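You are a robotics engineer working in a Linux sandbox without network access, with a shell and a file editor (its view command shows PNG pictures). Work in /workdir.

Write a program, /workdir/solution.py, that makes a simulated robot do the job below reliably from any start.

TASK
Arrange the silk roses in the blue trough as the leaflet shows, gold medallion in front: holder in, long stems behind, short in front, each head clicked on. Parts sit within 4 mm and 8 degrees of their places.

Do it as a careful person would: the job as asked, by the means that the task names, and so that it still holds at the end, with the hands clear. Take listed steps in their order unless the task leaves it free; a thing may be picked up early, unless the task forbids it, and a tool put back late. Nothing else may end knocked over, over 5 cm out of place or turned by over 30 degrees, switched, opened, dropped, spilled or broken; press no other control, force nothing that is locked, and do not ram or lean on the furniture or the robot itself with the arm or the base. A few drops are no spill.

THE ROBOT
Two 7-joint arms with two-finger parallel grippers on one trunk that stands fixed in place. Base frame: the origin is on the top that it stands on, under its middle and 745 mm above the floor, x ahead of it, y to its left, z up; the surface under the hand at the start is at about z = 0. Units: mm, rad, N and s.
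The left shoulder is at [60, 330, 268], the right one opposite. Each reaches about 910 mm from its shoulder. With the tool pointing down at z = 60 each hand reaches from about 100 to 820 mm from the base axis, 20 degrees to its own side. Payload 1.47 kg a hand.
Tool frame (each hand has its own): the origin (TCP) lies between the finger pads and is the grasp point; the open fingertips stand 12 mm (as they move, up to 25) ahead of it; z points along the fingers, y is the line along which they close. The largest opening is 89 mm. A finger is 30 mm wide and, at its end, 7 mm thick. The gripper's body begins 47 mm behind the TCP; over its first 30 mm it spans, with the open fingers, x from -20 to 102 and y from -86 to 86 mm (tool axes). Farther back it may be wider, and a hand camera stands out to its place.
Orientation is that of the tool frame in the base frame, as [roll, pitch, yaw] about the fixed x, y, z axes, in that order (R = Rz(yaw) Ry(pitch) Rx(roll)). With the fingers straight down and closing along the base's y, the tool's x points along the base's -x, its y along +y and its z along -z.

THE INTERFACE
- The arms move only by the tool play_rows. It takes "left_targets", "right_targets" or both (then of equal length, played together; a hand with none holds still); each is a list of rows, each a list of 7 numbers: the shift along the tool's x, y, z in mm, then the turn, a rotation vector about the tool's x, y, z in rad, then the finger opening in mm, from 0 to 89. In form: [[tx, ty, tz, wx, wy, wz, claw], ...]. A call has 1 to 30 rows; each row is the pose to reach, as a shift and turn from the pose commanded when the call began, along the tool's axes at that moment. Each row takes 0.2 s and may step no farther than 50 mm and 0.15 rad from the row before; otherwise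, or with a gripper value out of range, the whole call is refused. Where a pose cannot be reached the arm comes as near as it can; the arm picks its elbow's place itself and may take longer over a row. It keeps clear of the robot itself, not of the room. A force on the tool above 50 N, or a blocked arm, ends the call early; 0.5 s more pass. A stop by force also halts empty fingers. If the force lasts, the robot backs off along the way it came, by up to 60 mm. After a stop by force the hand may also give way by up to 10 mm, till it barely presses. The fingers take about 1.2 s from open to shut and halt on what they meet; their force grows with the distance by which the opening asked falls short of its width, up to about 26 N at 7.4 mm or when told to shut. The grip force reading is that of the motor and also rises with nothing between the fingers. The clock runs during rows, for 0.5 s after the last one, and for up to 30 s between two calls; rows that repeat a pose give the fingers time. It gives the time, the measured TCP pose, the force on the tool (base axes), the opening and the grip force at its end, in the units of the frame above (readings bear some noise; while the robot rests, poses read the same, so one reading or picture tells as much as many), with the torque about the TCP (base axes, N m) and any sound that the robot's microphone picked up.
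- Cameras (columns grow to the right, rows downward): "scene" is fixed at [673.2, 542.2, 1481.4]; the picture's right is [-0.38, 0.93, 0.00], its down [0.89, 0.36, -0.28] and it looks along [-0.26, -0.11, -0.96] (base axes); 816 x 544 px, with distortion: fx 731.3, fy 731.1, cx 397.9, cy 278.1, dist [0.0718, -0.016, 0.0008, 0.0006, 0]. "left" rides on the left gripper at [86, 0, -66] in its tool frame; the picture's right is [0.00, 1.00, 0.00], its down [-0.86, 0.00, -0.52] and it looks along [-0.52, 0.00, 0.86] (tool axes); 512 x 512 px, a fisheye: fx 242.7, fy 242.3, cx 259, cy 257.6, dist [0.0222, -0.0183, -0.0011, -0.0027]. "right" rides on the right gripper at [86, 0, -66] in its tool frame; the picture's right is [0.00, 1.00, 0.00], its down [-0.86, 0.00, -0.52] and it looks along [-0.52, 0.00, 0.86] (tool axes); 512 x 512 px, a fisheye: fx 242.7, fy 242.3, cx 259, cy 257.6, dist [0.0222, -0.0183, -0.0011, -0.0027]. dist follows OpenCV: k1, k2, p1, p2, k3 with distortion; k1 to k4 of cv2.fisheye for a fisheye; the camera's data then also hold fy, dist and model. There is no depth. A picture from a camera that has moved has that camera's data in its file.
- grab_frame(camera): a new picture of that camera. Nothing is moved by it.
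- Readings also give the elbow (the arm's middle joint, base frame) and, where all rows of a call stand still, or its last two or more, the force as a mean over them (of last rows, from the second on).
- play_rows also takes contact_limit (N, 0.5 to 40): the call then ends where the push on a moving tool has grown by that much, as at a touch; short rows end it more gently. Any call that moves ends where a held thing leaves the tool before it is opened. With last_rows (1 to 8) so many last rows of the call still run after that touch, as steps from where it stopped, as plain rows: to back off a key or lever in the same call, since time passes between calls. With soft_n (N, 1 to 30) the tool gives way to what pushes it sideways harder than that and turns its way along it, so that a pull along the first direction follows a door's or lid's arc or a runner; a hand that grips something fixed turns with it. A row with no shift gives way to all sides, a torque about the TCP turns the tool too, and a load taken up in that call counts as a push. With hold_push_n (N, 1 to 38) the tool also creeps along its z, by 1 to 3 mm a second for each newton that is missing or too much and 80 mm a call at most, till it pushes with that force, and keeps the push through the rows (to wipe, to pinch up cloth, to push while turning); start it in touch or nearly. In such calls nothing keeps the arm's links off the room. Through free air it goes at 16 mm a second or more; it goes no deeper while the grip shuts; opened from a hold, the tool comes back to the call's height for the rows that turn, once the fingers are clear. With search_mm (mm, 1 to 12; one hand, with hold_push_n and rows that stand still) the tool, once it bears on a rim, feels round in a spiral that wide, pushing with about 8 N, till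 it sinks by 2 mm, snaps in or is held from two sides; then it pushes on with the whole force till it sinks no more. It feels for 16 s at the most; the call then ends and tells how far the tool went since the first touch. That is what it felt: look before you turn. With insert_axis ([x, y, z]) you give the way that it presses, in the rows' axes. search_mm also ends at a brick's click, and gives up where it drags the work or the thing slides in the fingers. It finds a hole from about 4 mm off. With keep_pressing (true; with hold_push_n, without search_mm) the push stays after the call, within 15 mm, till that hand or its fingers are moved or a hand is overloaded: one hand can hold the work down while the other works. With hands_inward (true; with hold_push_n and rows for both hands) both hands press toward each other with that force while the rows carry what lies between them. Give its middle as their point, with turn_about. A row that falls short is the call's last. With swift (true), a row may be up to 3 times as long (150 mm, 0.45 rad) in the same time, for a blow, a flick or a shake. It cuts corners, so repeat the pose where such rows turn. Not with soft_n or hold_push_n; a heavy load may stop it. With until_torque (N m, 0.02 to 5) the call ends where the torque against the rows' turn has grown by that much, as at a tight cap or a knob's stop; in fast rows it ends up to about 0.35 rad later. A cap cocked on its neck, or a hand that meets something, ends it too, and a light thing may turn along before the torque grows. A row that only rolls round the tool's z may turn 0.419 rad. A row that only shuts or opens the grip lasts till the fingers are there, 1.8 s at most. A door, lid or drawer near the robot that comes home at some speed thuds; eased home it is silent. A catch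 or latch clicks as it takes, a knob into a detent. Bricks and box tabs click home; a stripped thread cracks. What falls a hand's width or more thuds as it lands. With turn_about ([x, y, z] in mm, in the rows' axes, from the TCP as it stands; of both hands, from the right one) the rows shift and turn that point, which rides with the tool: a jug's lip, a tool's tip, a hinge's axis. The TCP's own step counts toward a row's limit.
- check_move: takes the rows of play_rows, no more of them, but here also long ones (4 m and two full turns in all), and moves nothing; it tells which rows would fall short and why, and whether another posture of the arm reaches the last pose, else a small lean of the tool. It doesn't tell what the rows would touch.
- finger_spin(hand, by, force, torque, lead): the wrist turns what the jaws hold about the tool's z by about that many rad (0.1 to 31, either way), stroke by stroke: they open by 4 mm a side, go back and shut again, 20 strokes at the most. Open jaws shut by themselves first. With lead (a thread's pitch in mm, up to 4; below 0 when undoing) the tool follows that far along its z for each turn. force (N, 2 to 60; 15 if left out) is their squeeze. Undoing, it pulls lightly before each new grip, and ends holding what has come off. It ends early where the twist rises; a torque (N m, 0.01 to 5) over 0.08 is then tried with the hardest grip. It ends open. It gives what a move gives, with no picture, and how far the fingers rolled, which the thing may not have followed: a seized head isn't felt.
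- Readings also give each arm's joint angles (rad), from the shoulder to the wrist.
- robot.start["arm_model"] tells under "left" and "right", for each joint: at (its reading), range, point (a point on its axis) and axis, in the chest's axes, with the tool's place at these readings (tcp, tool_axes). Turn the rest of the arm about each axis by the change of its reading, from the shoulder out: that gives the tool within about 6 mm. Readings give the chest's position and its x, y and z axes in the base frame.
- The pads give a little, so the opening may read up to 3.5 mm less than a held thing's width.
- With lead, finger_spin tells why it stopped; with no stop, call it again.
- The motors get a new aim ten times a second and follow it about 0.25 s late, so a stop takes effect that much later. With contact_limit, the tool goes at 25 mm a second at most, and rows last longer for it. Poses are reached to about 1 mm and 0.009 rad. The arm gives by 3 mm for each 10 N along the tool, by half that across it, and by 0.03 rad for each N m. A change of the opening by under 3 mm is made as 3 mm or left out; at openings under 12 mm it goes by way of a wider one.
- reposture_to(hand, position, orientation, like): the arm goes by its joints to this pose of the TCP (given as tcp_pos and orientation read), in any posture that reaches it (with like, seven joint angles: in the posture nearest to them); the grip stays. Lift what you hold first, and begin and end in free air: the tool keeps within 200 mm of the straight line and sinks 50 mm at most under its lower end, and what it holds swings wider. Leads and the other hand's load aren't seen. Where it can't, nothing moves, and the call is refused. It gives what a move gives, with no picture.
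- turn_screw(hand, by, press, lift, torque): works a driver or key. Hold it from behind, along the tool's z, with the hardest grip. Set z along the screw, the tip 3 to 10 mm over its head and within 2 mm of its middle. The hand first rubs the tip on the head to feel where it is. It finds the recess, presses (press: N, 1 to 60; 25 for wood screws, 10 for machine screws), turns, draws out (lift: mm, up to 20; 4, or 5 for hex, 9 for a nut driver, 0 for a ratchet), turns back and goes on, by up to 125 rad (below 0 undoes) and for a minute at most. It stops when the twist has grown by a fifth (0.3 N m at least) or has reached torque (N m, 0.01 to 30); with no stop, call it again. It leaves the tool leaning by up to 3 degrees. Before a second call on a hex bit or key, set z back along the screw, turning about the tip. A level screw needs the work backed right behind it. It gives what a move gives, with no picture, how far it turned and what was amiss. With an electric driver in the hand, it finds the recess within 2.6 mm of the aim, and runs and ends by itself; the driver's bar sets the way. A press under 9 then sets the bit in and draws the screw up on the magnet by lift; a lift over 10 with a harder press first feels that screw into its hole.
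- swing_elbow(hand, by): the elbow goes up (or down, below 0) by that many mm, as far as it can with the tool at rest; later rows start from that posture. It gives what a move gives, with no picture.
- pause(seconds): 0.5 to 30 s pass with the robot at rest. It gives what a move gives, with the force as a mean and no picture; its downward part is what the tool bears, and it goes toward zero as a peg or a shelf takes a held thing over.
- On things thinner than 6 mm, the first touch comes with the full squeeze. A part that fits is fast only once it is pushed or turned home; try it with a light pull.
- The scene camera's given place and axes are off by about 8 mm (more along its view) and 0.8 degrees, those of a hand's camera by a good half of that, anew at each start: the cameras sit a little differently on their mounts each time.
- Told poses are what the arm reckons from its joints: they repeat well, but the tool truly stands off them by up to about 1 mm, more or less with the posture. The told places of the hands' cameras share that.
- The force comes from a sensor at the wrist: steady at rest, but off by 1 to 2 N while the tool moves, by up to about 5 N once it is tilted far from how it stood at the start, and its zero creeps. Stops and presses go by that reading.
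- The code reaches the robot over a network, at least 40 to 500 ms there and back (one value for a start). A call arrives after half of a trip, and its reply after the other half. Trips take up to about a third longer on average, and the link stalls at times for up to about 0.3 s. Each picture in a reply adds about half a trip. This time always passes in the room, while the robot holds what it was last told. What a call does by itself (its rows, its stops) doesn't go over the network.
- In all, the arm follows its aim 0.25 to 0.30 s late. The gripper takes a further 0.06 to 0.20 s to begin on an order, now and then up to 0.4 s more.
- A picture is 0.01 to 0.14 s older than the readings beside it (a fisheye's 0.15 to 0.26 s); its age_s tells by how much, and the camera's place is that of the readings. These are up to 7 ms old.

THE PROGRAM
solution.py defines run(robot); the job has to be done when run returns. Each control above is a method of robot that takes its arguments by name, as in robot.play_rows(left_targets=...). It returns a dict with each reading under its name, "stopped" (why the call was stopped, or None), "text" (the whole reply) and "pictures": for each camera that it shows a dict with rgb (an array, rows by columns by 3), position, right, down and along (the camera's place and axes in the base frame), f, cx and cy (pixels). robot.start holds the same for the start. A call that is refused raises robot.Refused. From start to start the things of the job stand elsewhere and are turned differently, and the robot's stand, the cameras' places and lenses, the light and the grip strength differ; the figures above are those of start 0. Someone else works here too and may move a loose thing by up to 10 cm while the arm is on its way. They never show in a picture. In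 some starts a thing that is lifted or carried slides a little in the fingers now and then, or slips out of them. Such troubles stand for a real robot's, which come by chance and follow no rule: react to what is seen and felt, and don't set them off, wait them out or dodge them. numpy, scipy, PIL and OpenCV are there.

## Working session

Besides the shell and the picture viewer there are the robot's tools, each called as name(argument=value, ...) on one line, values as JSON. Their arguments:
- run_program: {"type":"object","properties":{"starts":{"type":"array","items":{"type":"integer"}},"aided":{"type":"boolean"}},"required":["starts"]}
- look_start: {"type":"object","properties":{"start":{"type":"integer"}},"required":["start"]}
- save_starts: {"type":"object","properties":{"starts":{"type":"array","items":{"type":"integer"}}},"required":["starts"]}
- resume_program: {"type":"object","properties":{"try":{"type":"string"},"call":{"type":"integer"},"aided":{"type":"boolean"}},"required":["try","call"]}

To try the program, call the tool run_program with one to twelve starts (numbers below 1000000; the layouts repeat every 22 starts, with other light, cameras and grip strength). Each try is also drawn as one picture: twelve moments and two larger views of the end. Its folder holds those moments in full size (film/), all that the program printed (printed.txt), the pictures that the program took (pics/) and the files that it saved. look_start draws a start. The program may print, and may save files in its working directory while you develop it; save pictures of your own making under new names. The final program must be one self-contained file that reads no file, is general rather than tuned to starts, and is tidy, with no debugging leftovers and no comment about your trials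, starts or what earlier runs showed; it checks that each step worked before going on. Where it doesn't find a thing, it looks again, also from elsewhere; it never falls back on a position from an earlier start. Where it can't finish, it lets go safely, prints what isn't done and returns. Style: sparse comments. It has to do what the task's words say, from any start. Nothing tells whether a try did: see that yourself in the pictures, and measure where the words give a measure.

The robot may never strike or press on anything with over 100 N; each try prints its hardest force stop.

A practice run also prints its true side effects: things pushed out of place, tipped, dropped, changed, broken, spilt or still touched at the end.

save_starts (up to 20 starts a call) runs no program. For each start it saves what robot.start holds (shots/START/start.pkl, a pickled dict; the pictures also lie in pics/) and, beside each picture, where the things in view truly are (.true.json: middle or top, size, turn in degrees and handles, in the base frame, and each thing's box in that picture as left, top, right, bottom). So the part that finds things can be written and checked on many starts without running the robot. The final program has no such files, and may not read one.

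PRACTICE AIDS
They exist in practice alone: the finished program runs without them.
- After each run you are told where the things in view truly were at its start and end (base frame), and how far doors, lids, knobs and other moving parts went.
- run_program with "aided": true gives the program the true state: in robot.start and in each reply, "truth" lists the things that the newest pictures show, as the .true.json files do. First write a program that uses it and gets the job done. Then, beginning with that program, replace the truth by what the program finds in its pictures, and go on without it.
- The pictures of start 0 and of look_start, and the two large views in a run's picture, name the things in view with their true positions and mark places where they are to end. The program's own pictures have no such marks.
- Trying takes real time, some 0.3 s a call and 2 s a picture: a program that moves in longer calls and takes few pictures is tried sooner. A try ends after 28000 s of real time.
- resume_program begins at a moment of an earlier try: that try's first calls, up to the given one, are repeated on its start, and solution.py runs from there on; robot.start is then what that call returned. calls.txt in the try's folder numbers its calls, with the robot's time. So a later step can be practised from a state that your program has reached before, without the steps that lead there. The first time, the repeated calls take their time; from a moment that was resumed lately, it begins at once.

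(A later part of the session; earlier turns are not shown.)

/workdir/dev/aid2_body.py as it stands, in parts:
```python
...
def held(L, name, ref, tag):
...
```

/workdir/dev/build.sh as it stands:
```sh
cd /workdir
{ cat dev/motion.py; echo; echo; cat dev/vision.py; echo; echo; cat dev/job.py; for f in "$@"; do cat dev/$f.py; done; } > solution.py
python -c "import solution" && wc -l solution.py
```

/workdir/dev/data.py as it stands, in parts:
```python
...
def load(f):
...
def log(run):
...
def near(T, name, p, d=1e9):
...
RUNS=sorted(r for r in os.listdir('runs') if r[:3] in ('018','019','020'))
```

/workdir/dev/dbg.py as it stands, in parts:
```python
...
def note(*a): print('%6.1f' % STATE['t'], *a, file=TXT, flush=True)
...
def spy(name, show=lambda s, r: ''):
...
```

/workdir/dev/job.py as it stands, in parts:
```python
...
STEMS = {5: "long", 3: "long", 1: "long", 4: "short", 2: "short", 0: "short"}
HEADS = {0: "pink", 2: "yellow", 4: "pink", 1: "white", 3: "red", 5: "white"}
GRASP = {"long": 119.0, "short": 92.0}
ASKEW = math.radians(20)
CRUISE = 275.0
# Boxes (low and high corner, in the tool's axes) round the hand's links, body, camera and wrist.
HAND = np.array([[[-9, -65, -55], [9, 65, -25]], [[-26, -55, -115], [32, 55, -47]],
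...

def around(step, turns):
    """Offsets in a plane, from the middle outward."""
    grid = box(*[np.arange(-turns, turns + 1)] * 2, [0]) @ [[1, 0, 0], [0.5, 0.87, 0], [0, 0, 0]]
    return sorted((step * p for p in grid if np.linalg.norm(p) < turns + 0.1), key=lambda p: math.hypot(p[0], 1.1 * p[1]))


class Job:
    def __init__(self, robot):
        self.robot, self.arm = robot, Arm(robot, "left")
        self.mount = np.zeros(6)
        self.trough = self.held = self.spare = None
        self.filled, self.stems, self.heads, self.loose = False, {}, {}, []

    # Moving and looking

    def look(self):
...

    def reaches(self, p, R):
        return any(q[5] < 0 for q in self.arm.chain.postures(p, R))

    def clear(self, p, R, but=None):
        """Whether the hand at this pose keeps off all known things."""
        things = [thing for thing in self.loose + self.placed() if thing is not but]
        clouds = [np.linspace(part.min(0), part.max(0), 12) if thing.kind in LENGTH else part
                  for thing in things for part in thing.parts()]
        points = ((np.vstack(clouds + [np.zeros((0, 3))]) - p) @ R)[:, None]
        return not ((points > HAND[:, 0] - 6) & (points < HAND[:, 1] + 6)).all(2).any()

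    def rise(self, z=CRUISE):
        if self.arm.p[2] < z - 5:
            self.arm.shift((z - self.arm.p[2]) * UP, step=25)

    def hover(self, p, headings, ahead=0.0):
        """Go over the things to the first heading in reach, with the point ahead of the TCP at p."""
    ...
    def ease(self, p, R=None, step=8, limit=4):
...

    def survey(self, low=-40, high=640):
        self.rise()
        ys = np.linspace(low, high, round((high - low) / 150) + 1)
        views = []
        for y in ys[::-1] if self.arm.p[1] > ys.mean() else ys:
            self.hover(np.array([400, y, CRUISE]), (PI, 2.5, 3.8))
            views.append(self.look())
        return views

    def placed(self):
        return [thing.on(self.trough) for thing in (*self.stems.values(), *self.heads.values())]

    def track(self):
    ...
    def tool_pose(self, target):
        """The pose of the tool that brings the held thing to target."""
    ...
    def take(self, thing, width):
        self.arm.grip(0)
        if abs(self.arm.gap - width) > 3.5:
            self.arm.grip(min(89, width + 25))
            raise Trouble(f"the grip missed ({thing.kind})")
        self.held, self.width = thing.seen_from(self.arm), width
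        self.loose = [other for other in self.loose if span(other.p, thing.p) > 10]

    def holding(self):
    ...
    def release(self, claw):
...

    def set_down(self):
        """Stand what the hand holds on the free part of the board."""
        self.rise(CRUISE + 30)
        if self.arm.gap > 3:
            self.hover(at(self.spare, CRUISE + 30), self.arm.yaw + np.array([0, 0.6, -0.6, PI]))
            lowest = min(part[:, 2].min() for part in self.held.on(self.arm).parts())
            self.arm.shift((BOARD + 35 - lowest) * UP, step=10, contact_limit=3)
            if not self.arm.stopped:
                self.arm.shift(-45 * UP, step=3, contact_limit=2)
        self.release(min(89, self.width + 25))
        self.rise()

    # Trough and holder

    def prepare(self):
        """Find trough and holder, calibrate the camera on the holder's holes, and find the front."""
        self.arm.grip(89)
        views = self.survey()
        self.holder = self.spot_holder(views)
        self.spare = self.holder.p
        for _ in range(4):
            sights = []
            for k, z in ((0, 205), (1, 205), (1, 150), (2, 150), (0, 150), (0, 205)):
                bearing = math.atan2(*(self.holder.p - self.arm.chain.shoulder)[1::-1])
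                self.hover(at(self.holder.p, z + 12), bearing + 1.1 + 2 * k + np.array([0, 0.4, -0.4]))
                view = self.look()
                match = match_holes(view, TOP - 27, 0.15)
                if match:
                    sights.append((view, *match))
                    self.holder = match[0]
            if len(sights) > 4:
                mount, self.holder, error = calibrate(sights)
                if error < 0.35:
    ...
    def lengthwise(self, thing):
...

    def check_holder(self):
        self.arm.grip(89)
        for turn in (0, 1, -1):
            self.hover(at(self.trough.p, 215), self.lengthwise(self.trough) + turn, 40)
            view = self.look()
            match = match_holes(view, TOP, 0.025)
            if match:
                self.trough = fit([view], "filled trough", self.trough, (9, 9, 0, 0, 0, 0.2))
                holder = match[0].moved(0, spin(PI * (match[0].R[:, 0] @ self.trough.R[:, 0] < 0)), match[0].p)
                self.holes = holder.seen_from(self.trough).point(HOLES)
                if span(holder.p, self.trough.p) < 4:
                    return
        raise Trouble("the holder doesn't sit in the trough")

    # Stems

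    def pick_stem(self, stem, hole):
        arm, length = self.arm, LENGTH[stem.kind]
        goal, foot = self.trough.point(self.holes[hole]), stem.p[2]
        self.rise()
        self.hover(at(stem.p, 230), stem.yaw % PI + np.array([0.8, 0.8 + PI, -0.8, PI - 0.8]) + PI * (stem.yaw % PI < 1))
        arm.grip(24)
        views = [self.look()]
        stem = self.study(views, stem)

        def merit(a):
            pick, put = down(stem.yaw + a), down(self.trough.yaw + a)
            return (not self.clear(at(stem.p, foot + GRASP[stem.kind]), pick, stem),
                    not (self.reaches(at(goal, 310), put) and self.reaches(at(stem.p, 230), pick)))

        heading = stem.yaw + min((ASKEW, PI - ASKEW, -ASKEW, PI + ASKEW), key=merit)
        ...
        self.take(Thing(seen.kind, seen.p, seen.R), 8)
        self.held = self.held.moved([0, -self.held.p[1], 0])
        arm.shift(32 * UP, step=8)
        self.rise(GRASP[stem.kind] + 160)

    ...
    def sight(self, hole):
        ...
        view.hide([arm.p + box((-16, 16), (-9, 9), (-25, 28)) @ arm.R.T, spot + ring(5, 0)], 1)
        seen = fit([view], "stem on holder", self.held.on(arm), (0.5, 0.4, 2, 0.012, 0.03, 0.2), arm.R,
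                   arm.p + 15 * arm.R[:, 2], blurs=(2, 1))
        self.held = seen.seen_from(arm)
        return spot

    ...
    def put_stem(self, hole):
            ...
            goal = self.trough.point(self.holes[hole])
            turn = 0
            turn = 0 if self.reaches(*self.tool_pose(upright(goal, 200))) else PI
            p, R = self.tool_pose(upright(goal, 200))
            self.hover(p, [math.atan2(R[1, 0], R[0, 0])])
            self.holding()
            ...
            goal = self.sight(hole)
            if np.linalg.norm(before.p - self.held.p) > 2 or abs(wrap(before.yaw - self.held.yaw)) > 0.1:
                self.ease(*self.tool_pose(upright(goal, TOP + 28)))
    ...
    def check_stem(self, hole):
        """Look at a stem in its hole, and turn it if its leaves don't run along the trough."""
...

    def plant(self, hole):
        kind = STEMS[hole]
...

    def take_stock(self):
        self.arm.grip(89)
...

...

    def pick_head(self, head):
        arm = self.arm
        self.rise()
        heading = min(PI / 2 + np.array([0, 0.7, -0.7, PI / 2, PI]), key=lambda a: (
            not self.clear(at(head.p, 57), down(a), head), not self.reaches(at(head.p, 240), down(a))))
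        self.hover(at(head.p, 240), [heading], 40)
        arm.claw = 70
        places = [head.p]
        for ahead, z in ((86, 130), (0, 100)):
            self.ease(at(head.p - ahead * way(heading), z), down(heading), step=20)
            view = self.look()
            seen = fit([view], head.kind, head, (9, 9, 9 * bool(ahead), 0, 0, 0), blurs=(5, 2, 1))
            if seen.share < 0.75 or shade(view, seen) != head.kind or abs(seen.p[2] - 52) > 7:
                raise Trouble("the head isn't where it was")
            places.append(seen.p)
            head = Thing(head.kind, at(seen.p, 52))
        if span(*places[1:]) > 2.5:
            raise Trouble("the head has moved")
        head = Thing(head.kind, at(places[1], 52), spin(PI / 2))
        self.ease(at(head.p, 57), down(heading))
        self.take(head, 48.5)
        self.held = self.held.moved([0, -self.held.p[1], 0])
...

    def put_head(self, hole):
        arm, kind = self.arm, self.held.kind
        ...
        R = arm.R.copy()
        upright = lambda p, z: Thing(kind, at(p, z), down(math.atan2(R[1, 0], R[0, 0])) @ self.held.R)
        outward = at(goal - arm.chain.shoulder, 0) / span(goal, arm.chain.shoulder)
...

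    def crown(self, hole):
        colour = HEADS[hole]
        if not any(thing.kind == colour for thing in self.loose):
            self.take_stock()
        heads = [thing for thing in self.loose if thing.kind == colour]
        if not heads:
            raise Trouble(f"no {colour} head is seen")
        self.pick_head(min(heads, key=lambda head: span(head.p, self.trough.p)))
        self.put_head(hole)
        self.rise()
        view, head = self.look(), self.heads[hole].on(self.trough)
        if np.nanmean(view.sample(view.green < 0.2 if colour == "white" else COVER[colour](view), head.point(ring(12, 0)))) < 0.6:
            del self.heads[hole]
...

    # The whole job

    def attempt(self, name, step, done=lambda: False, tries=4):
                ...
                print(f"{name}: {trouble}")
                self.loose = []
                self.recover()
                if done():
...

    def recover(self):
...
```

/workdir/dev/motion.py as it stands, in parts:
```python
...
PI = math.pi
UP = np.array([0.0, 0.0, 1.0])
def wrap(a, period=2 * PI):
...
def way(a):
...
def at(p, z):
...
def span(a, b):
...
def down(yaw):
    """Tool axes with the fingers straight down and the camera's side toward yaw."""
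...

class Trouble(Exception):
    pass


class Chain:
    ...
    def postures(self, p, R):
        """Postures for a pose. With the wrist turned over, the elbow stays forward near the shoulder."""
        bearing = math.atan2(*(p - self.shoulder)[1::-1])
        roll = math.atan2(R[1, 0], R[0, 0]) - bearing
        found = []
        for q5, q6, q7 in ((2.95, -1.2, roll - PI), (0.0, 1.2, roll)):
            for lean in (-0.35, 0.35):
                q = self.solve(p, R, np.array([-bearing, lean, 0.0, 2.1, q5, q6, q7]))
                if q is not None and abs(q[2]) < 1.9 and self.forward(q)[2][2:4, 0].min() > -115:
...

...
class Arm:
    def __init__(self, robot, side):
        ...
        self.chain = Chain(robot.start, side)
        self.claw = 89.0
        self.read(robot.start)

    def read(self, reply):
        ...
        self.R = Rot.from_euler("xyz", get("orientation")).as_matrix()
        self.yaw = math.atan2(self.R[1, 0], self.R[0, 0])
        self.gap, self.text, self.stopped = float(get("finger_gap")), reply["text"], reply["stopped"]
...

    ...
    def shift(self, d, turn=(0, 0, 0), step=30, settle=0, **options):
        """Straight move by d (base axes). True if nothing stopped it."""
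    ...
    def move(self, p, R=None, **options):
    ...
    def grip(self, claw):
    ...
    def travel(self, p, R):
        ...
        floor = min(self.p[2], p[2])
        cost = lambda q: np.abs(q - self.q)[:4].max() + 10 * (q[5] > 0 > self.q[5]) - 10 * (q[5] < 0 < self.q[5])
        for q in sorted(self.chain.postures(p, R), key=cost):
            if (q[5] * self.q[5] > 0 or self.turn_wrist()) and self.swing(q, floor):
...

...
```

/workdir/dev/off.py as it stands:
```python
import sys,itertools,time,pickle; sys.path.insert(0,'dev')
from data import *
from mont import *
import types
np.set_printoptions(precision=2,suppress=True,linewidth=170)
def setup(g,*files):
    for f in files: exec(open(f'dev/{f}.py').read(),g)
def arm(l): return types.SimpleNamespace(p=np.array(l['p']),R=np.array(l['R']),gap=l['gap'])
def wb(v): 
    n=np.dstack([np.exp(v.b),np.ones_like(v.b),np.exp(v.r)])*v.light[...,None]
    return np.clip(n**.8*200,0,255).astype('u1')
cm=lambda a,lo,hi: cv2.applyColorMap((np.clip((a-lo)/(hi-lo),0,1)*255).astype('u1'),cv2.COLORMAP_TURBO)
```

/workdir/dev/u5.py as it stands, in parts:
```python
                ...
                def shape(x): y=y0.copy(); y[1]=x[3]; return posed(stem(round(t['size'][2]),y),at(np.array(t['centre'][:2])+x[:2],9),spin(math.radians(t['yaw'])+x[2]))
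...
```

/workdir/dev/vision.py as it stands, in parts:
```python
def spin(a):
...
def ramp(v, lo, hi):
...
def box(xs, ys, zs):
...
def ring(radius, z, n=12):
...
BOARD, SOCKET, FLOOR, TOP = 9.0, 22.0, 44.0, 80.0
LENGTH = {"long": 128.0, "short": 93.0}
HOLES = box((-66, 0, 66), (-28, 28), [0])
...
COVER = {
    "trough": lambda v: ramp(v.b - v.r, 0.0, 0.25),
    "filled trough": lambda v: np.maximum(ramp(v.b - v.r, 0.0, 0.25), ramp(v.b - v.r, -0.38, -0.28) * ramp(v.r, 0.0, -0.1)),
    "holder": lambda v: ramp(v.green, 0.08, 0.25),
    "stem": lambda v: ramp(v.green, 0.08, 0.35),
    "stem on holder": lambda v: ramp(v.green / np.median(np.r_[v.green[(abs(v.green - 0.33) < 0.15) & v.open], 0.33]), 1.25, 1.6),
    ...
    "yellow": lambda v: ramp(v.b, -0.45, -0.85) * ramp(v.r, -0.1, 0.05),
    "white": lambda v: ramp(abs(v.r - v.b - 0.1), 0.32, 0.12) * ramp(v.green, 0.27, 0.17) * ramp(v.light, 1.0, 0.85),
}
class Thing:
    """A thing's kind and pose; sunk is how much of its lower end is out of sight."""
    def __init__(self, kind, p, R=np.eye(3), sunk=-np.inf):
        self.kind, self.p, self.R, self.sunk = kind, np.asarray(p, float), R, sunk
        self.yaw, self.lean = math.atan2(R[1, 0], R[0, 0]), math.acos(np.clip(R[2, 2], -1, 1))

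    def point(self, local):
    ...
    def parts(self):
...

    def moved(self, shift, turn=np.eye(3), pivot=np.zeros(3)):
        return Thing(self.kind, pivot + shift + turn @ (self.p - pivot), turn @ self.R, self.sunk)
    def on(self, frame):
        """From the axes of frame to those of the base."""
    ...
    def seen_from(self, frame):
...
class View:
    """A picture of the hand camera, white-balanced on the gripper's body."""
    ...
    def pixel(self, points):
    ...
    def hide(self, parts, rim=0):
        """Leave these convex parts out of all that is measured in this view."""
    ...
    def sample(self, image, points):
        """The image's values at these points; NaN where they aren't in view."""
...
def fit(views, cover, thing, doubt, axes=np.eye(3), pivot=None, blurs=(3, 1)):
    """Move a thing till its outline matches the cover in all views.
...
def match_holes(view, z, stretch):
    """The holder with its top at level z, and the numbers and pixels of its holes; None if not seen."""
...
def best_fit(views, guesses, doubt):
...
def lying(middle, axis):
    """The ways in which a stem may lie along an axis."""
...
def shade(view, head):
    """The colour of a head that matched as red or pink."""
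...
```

```bash
cd /workdir && cat > dev/w4.py <<'E'
from off import *
setup(globals(),'motion','vision')
ims=[]
for run in ('020_start14','020_start16'):
    L=log(run); C=[]
    for l in L:
        for t in l['truth']:
            if 'rose stem' in t['name'] and t['tilt']>45:
                d=load(l['file']); C.append((np.linalg.norm(np.array(d['position'])-t['centre']),l['file'],l,t))
    C.sort(key=lambda c:c[0])
    for d,f,l,t in C[:1]+C[2:3]:
        v=View(load(f),arm(l),np.zeros(6)); u=v.pixel(np.array(t['centre'])).astype(int)
        im=np.pad(wb(v),((100,100),(100,100),(0,0)))[u[1]:u[1]+200,u[0]:u[0]+200]; ims.append(cv2.resize(im,None,fx=1.9,fy=1.9,interpolation=cv2.INTER_CUBIC)); print(run,d,l['tag'],l['yaw'],t['centre'],t['yaw'])
a=np.hstack(ims); s=cv2.imread('shots/16/pics/000_scene.png'); s2=cv2.imread('shots/14/pics/000_scene.png')
b=cv2.resize(np.hstack([s2,s]),(a.shape[1],int(544*a.shape[1]/1632)))
cv2.imwrite('v/a.png',np.vstack([a,b]))
E
python dev/w4.py
```

```text
020_start14 195.47462750955685 stem_grip 0.176 [271.0, -22.0, 20.0] 62.0
020_start14 236.2472010416208 stem_grip 2.374 [274.0, -21.0, 21.0] 55.0
020_start16 180.25165741262967 stem_grip 0.22700000000000004 [471.0, -80.0, 11.0] 58.0
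020_start16 281.84231406941007 stem_grip 2.356 [471.0, -80.0, 11.0] 58.0
```

View /workdir/v/a.png

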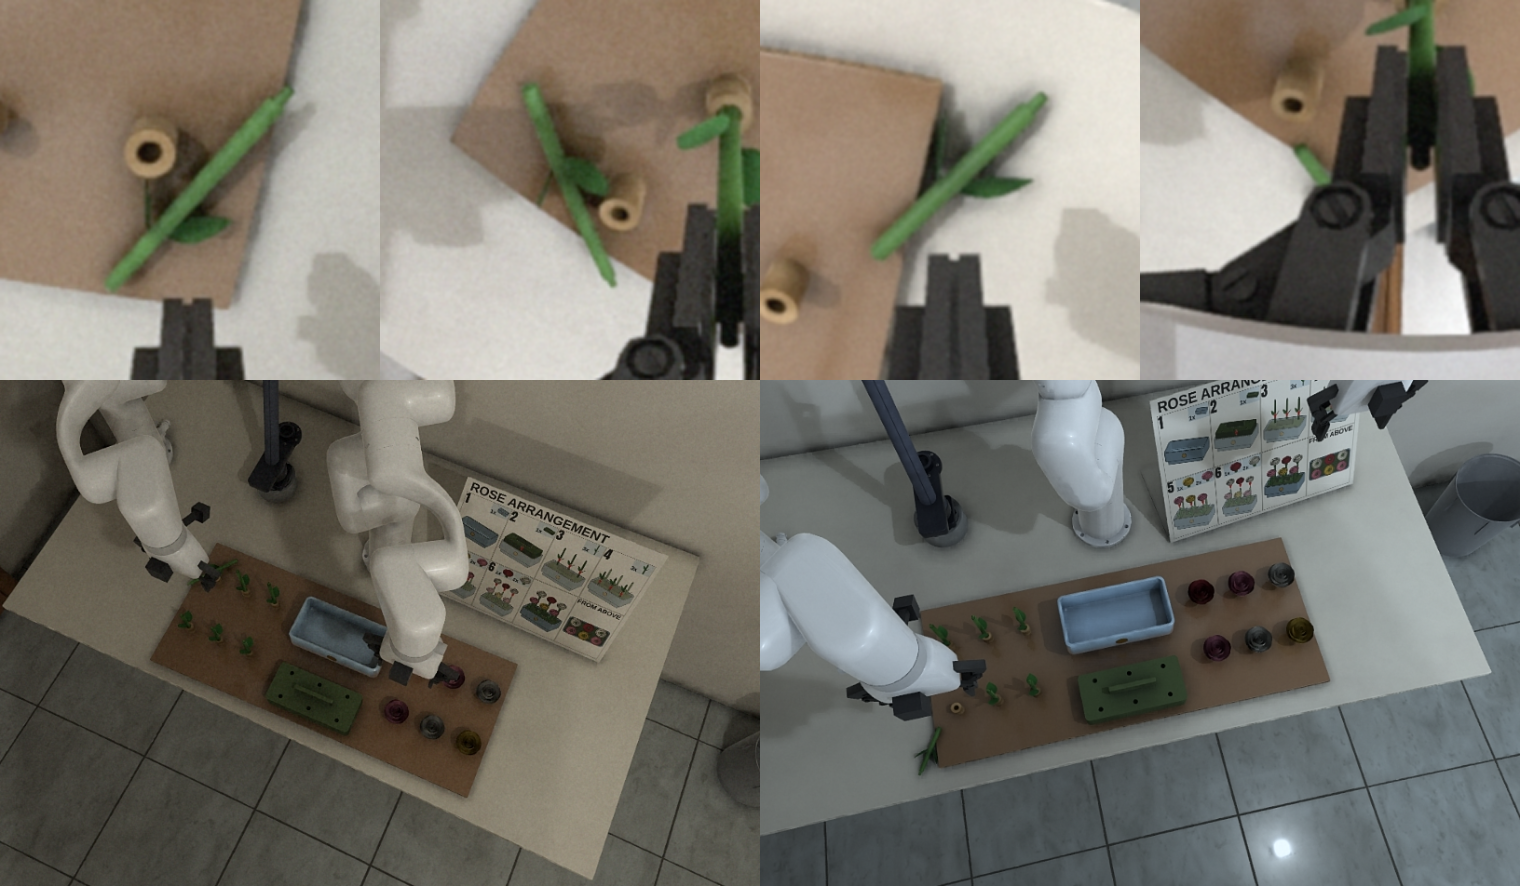

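```bash
cd /workdir && cat > dev/w5.py <<'E'
from off import *
setup(globals(),'motion','vision')
rows=[]
for run,idx in (('021_start2',(191,192)),('021_start11',None)):
    L=log(run)
    for i,l in enumerate(L):
        if l['tag'].startswith('pick_head') and (not idx or i in idx):
            t=near(l['truth'],'silk',np.array(l['p'][:2])+(86*way(l['yaw'])[:2] if l['p'][2]>120 else 0))
            if 'white' not in t['name']: continue
            v=View(load(l['file']),arm(l),np.array(l['mount'])); u=v.pixel(np.array(t['centre'])+10*UP).astype(int)
            cr=lambda a: np.pad(a,((100,100),(100,100),(0,0)))[u[1]+10:u[1]+190,u[0]+10:u[0]+190]
            rows.append(np.vstack([cr(wb(v)),cr(cm(COVER['white'](v),0,1)),cr(cm(v.r-v.b,-.2,.8)),cr(cm(v.light,0,1.5))]))
cv2.imwrite('v/a.png',cv2.resize(np.hstack(rows),None,fx=1.2,fy=1.2))
E
python dev/w5.py
```

```text
(no output)
```

View /workdir/v/a.png

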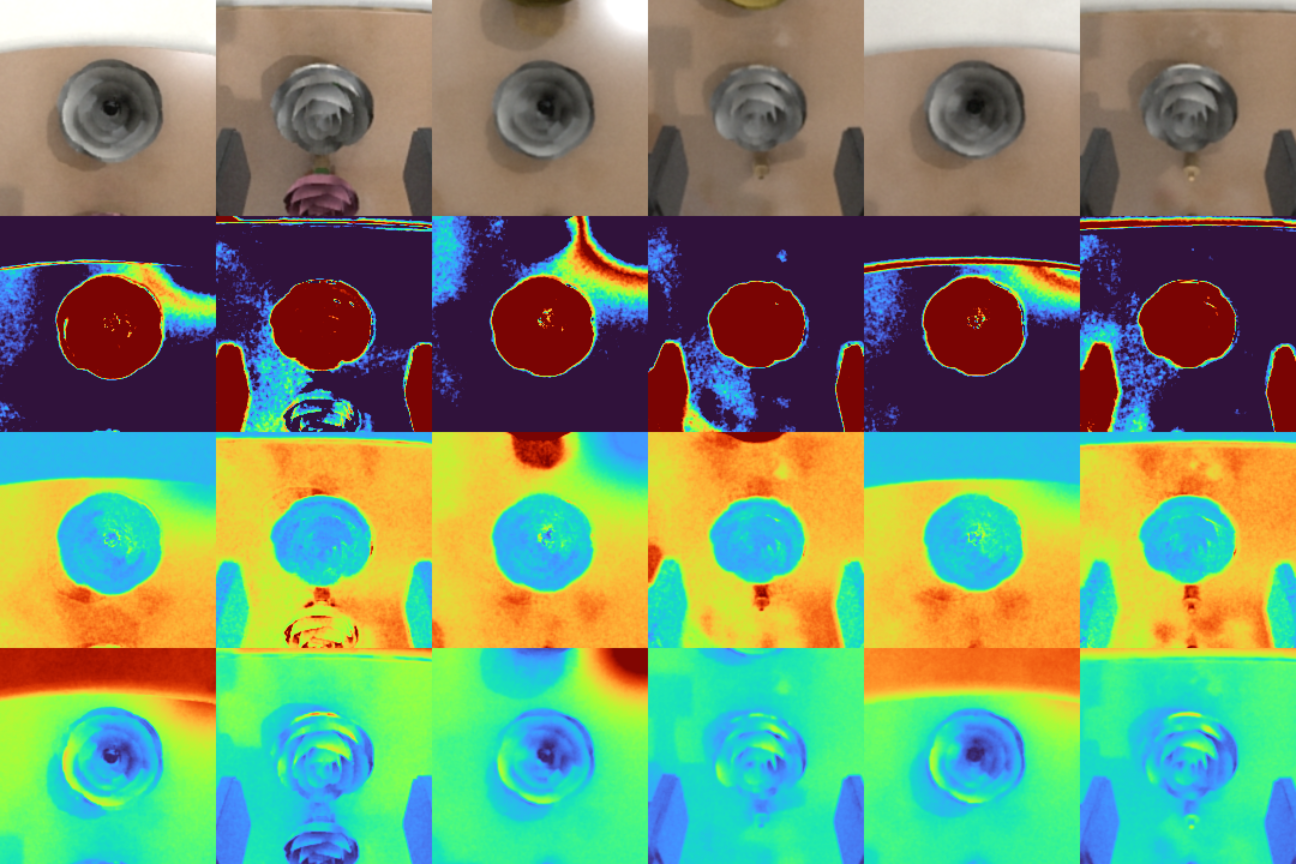

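```bash
cd /workdir && cat > dev/w6.py <<'E'
from off import *
setup(globals(),'motion','vision')
M=pickle.load(open('dev/mounts.pkl','rb'))
base=COVER['white']
alts={'old':base,
 'tight':lambda v: ramp(abs(v.r-v.b-0.1),0.24,0.12)*ramp(v.green,0.27,0.17)*ramp(v.light,1.0,0.85),
 'tight2':lambda v: ramp(abs(v.r-v.b-0.08),0.24,0.14)*ramp(v.green,0.27,0.17)*ramp(v.light,0.95,0.75)}
res={k:[] for k in alts}
for run in RUNS+['021_start2','021_start11']:
    L=log(run); n=0; st=[]
    for l in L:
        if l['gap']<55 or l['p'][2]>160: continue
        t=near(l['truth'],'white',np.array(l['p'][:2]),6)
        if not t or t['centre'][2]>50: continue
        v=View(load(l['file']),arm(l),np.array(l.get('mount',M.get(run))))
        h=Thing('white',at(t['centre'],52))
        i=v.sample(v.r-v.b,h.point(box(*[np.arange(-16,17,2)]*2,[0]))); o=v.sample(v.r-v.b,h.point(ring(33,0,60)))
        st.append((np.nanpercentile(i,[10,50,90]),np.nanpercentile(o,[10,50]),np.nanpercentile(v.sample(v.light,h.point(box(*[np.arange(-16,17,2)]*2,[0]))),95)))
        for k,c in alts.items():
            COVER['white']=c; s=fit([v],'white',h.moved([3,-3,0]),(9,9,0,0,0,0),blurs=(5,2,1)); res[k].append(np.r_[(s.p-h.p)[:2],s.share])
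    if st: print(run,len(st),*st[0])
for k,r in res.items(): r=np.array(r); print(k,len(r),r.mean(0),r.std(0),np.abs(r).max(0),r[:,2].min())
E
python dev/w6.py
```

```text
018_start10 2 [0.02 0.05 0.12] [0.41 0.47] 0.5507776
019_start11 2 [0.03 0.06 0.12] [0.42 0.48] 0.5992735
019_start2 2 [0.02 0.05 0.1 ] [0.44 0.48] 0.6630619
019_start5 2 [0.03 0.06 0.11] [0.43 0.49] 0.61943024
019_start6 2 [0.02 0.04 0.08] [0.39 0.47] 0.601501
019_start7 2 [0.02 0.06 0.13] [0.45 0.5 ] 0.569893
019_start8 2 [0.01 0.04 0.09] [0.45 0.48] 0.5940192
020_start12 2 [0.   0.04 0.1 ] [0.46 0.51] 0.6137592
020_start13 2 [0.03 0.06 0.12] [0.45 0.5 ] 0.5795731
020_start15 2 [0.03 0.07 0.13] [0.42 0.49] 0.5843341
020_start17 2 [-0.01  0.02  0.06] [0.4  0.47] 0.59752685
020_start9 2 [0.03 0.07 0.12] [0.42 0.49] 0.5819973
021_start2 4 [0.   0.04 0.11] [0.37 0.42] 0.70307213
021_start11 2 [0.02 0.05 0.1 ] [0.4  0.46] 0.62196964
old 30 [-0.32 -0.62  0.98] [0.8  0.8  0.01] [1.7  2.12 0.99] 0.9616168141365051
tight 30 [-0.3  -0.6   0.97] [0.77 0.8  0.01] [1.63 2.17 0.98] 0.9502698183059692
tight2 30 [-0.29 -0.65  0.96] [0.77 0.8  0.01] [1.59 2.18 0.98] 0.9445152878761292
```

```bash
cd /workdir && python - <<'E'
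def sub(path, pairs):
    s=open(path).read()
    for a,b in pairs:
        if isinstance(a,tuple):
            i=s.index(a[0]); j=s.index(a[1],i); s=s[:i]+b+s[j:]
        else:
            assert s.count(a)==1,(a,s.count(a)); s=s.replace(a,b)
    open(path,'w').write(s)
open('dev/edit.py','w').write('''def sub(path, pairs):
    s=open(path).read()
    for a,b in pairs:
        if isinstance(a,tuple):
            i=s.index(a[0]); j=s.index(a[1],i); s=s[:i]+b+s[j:]
        else:
            assert s.count(a)==1,(a,s.count(a)); s=s.replace(a,b)
    open(path,'w').write(s)
''')
sub('dev/motion.py',[
("        self.claw = 89.0\n","        self.claw, self.wrist = 89.0, -1\n"),
("        cost = lambda q: np.abs(q - self.q)[:4].max() + 10 * (q[5] > 0 > self.q[5]) - 10 * (q[5] < 0 < self.q[5])\n",
 "        cost = lambda q: (q[5] * self.wrist < 0, np.abs(q - self.q)[:4].max())\n"),
("class Trouble(Exception):",'''def turning(a, b):
    """The shortest turn from direction a to direction b."""
    axis = np.cross(a, b)
    return Rot.from_rotvec(axis / max(np.linalg.norm(axis), 1e-9) * math.atan2(np.linalg.norm(axis), a @ b)).as_matrix()


def bearing(d):
    return math.atan2(d[1], d[0])


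class Trouble(Exception):'''),
("""        bearing = math.atan2(*(p - self.shoulder)[1::-1])
        roll = math.atan2(R[1, 0], R[0, 0]) - bearing
""","""        outward = bearing(p - self.shoulder)
        roll = bearing(R[:, 0]) - outward
"""),
("np.array([-bearing, lean,","np.array([-outward, lean,"),
("self.yaw = math.atan2(self.R[1, 0], self.R[0, 0])","self.yaw = bearing(self.R[:, 0])"),
])
sub('dev/vision.py',[
("ramp(abs(v.r - v.b - 0.1), 0.32, 0.12)","ramp(abs(v.r - v.b - 0.06), 0.27, 0.14)"),
("math.atan2(R[1, 0], R[0, 0]), math.acos","bearing(R[:, 0]), math.acos"),
("    def moved(self, shift,",'''    def cloud(self):
        return np.vstack([np.linspace(part, np.roll(part, k, 0), 12).reshape(-1, 3)
                          for part in self.parts() for k in (1, len(part) // 4, len(part) // 2)])

    def moved(self, shift,'''),
])
sub('dev/job.py',[
(("# Boxes (low and high","def around("),'''

def hand(claw):
    """Boxes (low and high corner, in the tool's axes) round the fingers, links, body, camera and wrist."""
    halves = (16 + claw / 2, 58 + claw / 3, 55, 25, 55)
    spans = ((-16, 16, 26), (-9, 9, -25), (-26, 32, -47), (30, 114, -62), (-55, 55, -115))
    return np.array([[[low, -half, -330], [high, half, front]] for half, (low, high, front) in zip(halves, spans)])


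'''),
("        self.filled, self.stems, self.heads, self.loose = False, {}, {}, []\n","        self.filled, self.stems, self.heads, self.loose = False, {}, {}, []\n        self.surveys = 0\n"),
(("    def reaches(","    def rise("),'''    def reaches(self, p, R):
        return any(q[5] * self.arm.wrist > 0 for q in self.arm.chain.postures(p, R))

    def clear(self, p, R, but=None):
        """Whether the hand at this pose keeps off all known things."""
        things = [thing for thing in self.loose + self.placed() + [self.trough] if not but or span(thing.p, but.p) > 15]
        points, boxes = ((np.vstack([thing.cloud() for thing in things]) - p) @ R)[:, None], hand(self.arm.claw)
        return not ((points > boxes[:, 0] - 5) & (points < boxes[:, 1] + 5)).all(2).any()

'''),
(("    def survey(","    def placed("),'''    def survey(self, low=-40, high=640):
        """Pictures along the board, from other places each time."""
        self.rise()
        x, ys = 400 - 20 * (self.surveys % 3), np.linspace(low, high, round((high - low) / 150) + 1 + self.surveys % 2)
        self.surveys += 1
        views = []
        for y in ys[::-1] if self.arm.p[1] > ys.mean() else ys:
            self.hover(np.array([x, y, CRUISE]), (PI, 2.5, 3.8))
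            views.append(self.look())
        return views

'''),
("""        self.held, self.width = thing.seen_from(self.arm), width
        self.loose = [other for other in self.loose if span(other.p, thing.p) > 10]
""","""        held, pads = thing.seen_from(self.arm), np.array([1, 0, 1])
        self.held, self.width = Thing(held.kind, held.p * pads, turning(held.R[:, 2], held.R[:, 2] * pads) @ held.R), width
        self.loose = [other for other in self.loose if span(other.p, thing.p) > 15]
"""),
(("    def set_down(","    # Trough and holder"),'''    def lower(self):
        """Lower the held thing onto the board, let go and rise. Tells where it was left."""
        arm = self.arm
        lowest = self.held.on(arm).cloud()[:, 2].min()
        if arm.shift((BOARD + 20 - lowest) * UP, step=12, contact_limit=3):
            arm.shift(-36 * UP, step=2, contact_limit=2)
        left = self.held.on(arm)
        self.release(min(89, self.width + 20))
        arm.shift(40 * UP, step=10)
        self.rise()
        return left

    def set_down(self):
        """Put what the hand holds on the free part of the board."""
        self.rise(CRUISE + 30)
        if self.arm.gap < 3:
            return self.release(30)
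        self.hover(at(self.spare, CRUISE + 30), self.arm.yaw + np.array([0, 0.6, -0.6, PI]))
        self.lower()

'''),
("""                bearing = math.atan2(*(self.holder.p - self.arm.chain.shoulder)[1::-1])
                self.hover(at(self.holder.p, z + 12), bearing + 1.1""","""                outward = bearing(self.holder.p - self.arm.chain.shoulder)
                self.hover(at(self.holder.p, z + 12), outward + 1.1"""),
(("    def check_holder(","    # Stems"),'''    def check_holder(self):
        """Measure the holder in the trough, and nudge it to the middle."""
        for nudges in (2, 1, 0):
            holder = self.seated_holder()
            self.holes = holder.seen_from(self.trough).point(HOLES)
            if not nudges or np.abs(self.holes - HOLES)[:, :2].max() < 1.3:
                return
            heading = self.arm.yaw + wrap(holder.yaw - self.arm.yaw, PI)
            self.arm.claw = 30
            self.ease(at(holder.p, 150), down(heading), step=20)
            self.ease(at(holder.p, TOP + 29), down(heading))
            self.arm.grip(0)
            self.arm.move(at(self.trough.p, TOP + 30), down(heading + wrap(self.trough.yaw - holder.yaw)), contact_limit=4)
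            self.arm.grip(30)
            self.rise(215)

    def seated_holder(self):
        self.arm.grip(89)
        for turn in (0, 1, -1):
            self.hover(at(self.trough.p, 215), self.lengthwise(self.trough) + turn, 40)
            view = self.look()
            match = match_holes(view, TOP, 0.025)
            if match:
                self.trough = fit([view], "filled trough", self.trough, (9, 9, 0, 0, 0, 0.2))
                if span(match[0].p, self.trough.p) < 4:
                    return match[0].moved(0, spin(PI * (match[0].R[:, 0] @ self.trough.R[:, 0] < 0)), match[0].p)
        raise Trouble("the holder doesn't sit in the trough")

'''),
("        self.held = self.held.moved([0, -self.held.p[1], 0])\n        arm.shift(32","        arm.shift(32"),
("""        seen = fit([view], "stem on holder", self.held.on(arm), (0.5, 0.4, 2, 0.012, 0.03, 0.2), arm.R,
                   arm.p + 15 * arm.R[:, 2], blurs=(2, 1))
        self.held = seen.seen_from(arm)
""","""        stem = self.held.on(arm)
        seen = fit([view], "stem on holder", stem, (0.5, 0.4, 2, 0.012, 0.03, 0.2), arm.R, arm.p + 15 * arm.R[:, 2], (2, 1))
        self.held = Thing(stem.kind, seen.p, seen.R @ spin(stem.yaw - seen.yaw)).seen_from(arm)
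"""),
("            turn = 0\n",""),
("self.hover(p, [math.atan2(R[1, 0], R[0, 0])])","self.hover(p, [bearing(R[:, 0])])"),
(" > 2 or abs(wrap(before.yaw - self.held.yaw)) > 0.1:"," > 2:"),
(("    def plant(","    def take_stock("),'''    def pick_lying(self, stem, lean):
        """Grip a lying stem above its leaves, the hand leaning toward its top."""
        arm, kind = self.arm, stem.kind
        middle, heading = stem.point([0, 0, LENGTH[kind] / 2]), bearing(stem.R[:, 2])
        arm.grip(20)
        views = []
        for turn in (1.2, -1.2):
            self.rise(215)
            self.hover(at(middle, 215), heading + turn * np.array([1, 1.4, 0.6]))
            if self.clear(at(middle, 110), arm.R, stem):
                self.ease(at(middle, 110), step=20)
            views.append(self.look())
        seen = best_fit(views, lying(middle, stem.R[:, 2]), (8, 8, 8, 0.5, 0.5, 0.5))
        if seen.share < 0.7 or seen.kind != kind:
            raise Trouble("the stem isn't where it was")
        grasp, heading = seen.point([0, 0, ACROSS[kind]]), bearing(seen.R[:, 2])
        turns = [down(a) @ Rot.from_euler("y", -lean).as_matrix() for a in (heading, heading + PI)[:2 - bool(lean)]]
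        turns = [R for R in turns if self.clear(grasp - 20 * R[:, 2], R, stem)]
        if not turns:
            raise Trouble("there is no room for the hand at the stem")
        self.rise(215)
        self.hover(at(grasp, 215), [bearing(R[:, 0]) for R in turns])
        R = max(turns, key=lambda R: R[:, 0] @ arm.R[:, 0])
        level = grasp - 26 * R[:, 2]
        self.ease(level + 45 * UP, R, step=15)
        self.ease(level + 14 * UP, R, step=8)
        arm.move(level - 9 * UP, R, step=2, contact_limit=3)
        if arm.p[2] - 15 * math.sin(lean) > level[2] - 1.5:
            raise Trouble("the fingers don't get down beside the stem")
        self.take(seen, 8)
        arm.shift(20 * UP, step=5)
        self.rise()
        self.holding()

    def stand_up(self, stem):
        """Lay a fallen stem on the free part of the board, take it anew there and stand it on its foot."""
        arm, kind = self.arm, stem.kind
        self.pick_lying(stem, 0)
        arm.wrist = 1
        level = Rot.from_euler("y", -1.2).as_matrix()
        along = min(self.lengthwise(self.trough), key=lambda a: not self.clear(at(self.spare, 90), down(a) @ level.T))
        self.hover(at(self.spare, CRUISE), [along + PI * (self.held.R[0, 2] < 0)])
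        self.pick_lying(self.lower(), 0.35)
        turn = turning(self.held.on(arm).R[:, 2], UP)
        p, R = self.tool_pose(Thing(kind, at(self.spare, 130), turn @ self.held.on(arm).R))
        if not (arm.move(p, R) and arm.move(p - 80 * UP, R, step=15, contact_limit=4)):
            raise Trouble("the stem can't be turned upright")
        self.holding()
        stem = self.lower()
        arm.wrist = -1
        return Thing(kind, at(stem.p, BOARD), spin(stem.yaw), SOCKET)

    def choose(self, kind):
        if not any(thing.kind == kind for thing in self.loose):
            self.take_stock()
        things = [thing for thing in self.loose if thing.kind == kind]
        if not things:
            raise Trouble("none is seen")
        return min(things, key=lambda thing: (thing.lean > 0.2, span(thing.p, self.trough.p)))

    def plant(self, hole):
        stem = self.choose(STEMS[hole])
        self.pick_stem(self.stand_up(stem) if stem.lean > 0.2 else stem, hole)
        self.put_stem(hole)
        self.check_stem(hole)

'''),
('GRASP = {"long": 119.0, "short": 92.0}\n','GRASP = {"long": 119.0, "short": 92.0}\nACROSS = {"long": 94.0, "short": 83.0}\n'),
(("    def pick_head(","    def put_head("),'''    def pick_head(self, head):
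        arm = self.arm
        self.rise()
        arm.claw = 70
        heading = min(PI / 2 + np.array([0, 0.7, -0.7, PI / 2, PI]), key=lambda a: (
            not self.clear(at(head.p, 57), down(a), head), not self.reaches(at(head.p, 240), down(a))))
        self.hover(at(head.p, CRUISE), [heading])
        for z in (140, 100):
            self.ease(at(head.p, z), down(heading), step=20)
            view, before = self.look(), head
            head = fit([view], head.kind, head, (9, 9, 0, 0, 0, 0), blurs=(5, 2, 1))
            if head.share < 0.8 or shade(view, head) != head.kind:
                raise Trouble("the head isn't where it was")
        if span(before.p, head.p) > 4:
            raise Trouble("the head has moved")
        self.ease(at(head.p, 57), down(heading))
        self.take(head, 48.5)
        arm.shift(20 * UP, step=5)
        self.rise()

'''),
("down(math.atan2(R[1, 0], R[0, 0])) @ self.held.R","down(bearing(R[:, 0])) @ self.held.R"),
(("    def crown(","    # The whole job"),'''    def crown(self, hole):
        self.pick_head(self.choose(HEADS[hole]))
        self.put_head(hole)
        head = self.heads.pop(hole).on(self.trough)
        self.rise(head.p[2] + 60)
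        view = self.look().hide([part for other in self.heads.values() for part in other.on(self.trough).parts()], 3)
        seen = fit([view], head.kind, head, (4, 4, 0, 0, 0, 0))
        if seen.share < 0.6 or span(seen.p, head.p) > 10:
            raise Trouble("the head isn't on its stem")
        self.heads[hole] = head.seen_from(self.trough)

'''),
("                self.loose = []\n                self.recover()","                self.loose, self.arm.wrist = [], -1\n                self.recover()"),
])
s=open('dev/dbg.py').read()
s+='''
spy('lower', lambda s, r: '%s %s lean %.1f' % (r.kind, r.p, math.degrees(r.lean)))
spy('seated_holder', lambda s, r: r.seen_from(s.trough).point(HOLES)[[0, 5]].ravel())
_run = Job.run
def run_(s):
    try:
        _run(s)
    except Exception:
        note(traceback.format_exc()); print(traceback.format_exc())
    s.arm.grip(89); s.hover(at(s.trough.p, 340), [PI / 2, PI]); s.look()
Job.run = run_
'''
open('dev/dbg.py','w').write(s)
E
sh dev/build.sh dbg && python - <<'E'
import sys; sys.path.insert(0,'/workdir'); import os; os.chdir('/tmp')
from solution import *
print(down(0)@Rot.from_euler('y',-.35).as_matrix())
print(down(0)@Rot.from_euler('y',-1.2).as_matrix().T)
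print(turning(np.array([1.,0,0]),UP)@[1,0,0], turning(UP,UP))
E
```

```text
1158 solution.py
[[ 0.94  0.   -0.34]
 [ 0.   -1.    0.  ]
 [-0.34  0.   -0.94]]
[[ 0.36  0.    0.93]
 [ 0.   -1.    0.  ]
 [ 0.93  0.   -0.36]]
[0. 0. 1.] [[1. 0. 0.]
 [0. 1. 0.]
 [0. 0. 1.]]
```

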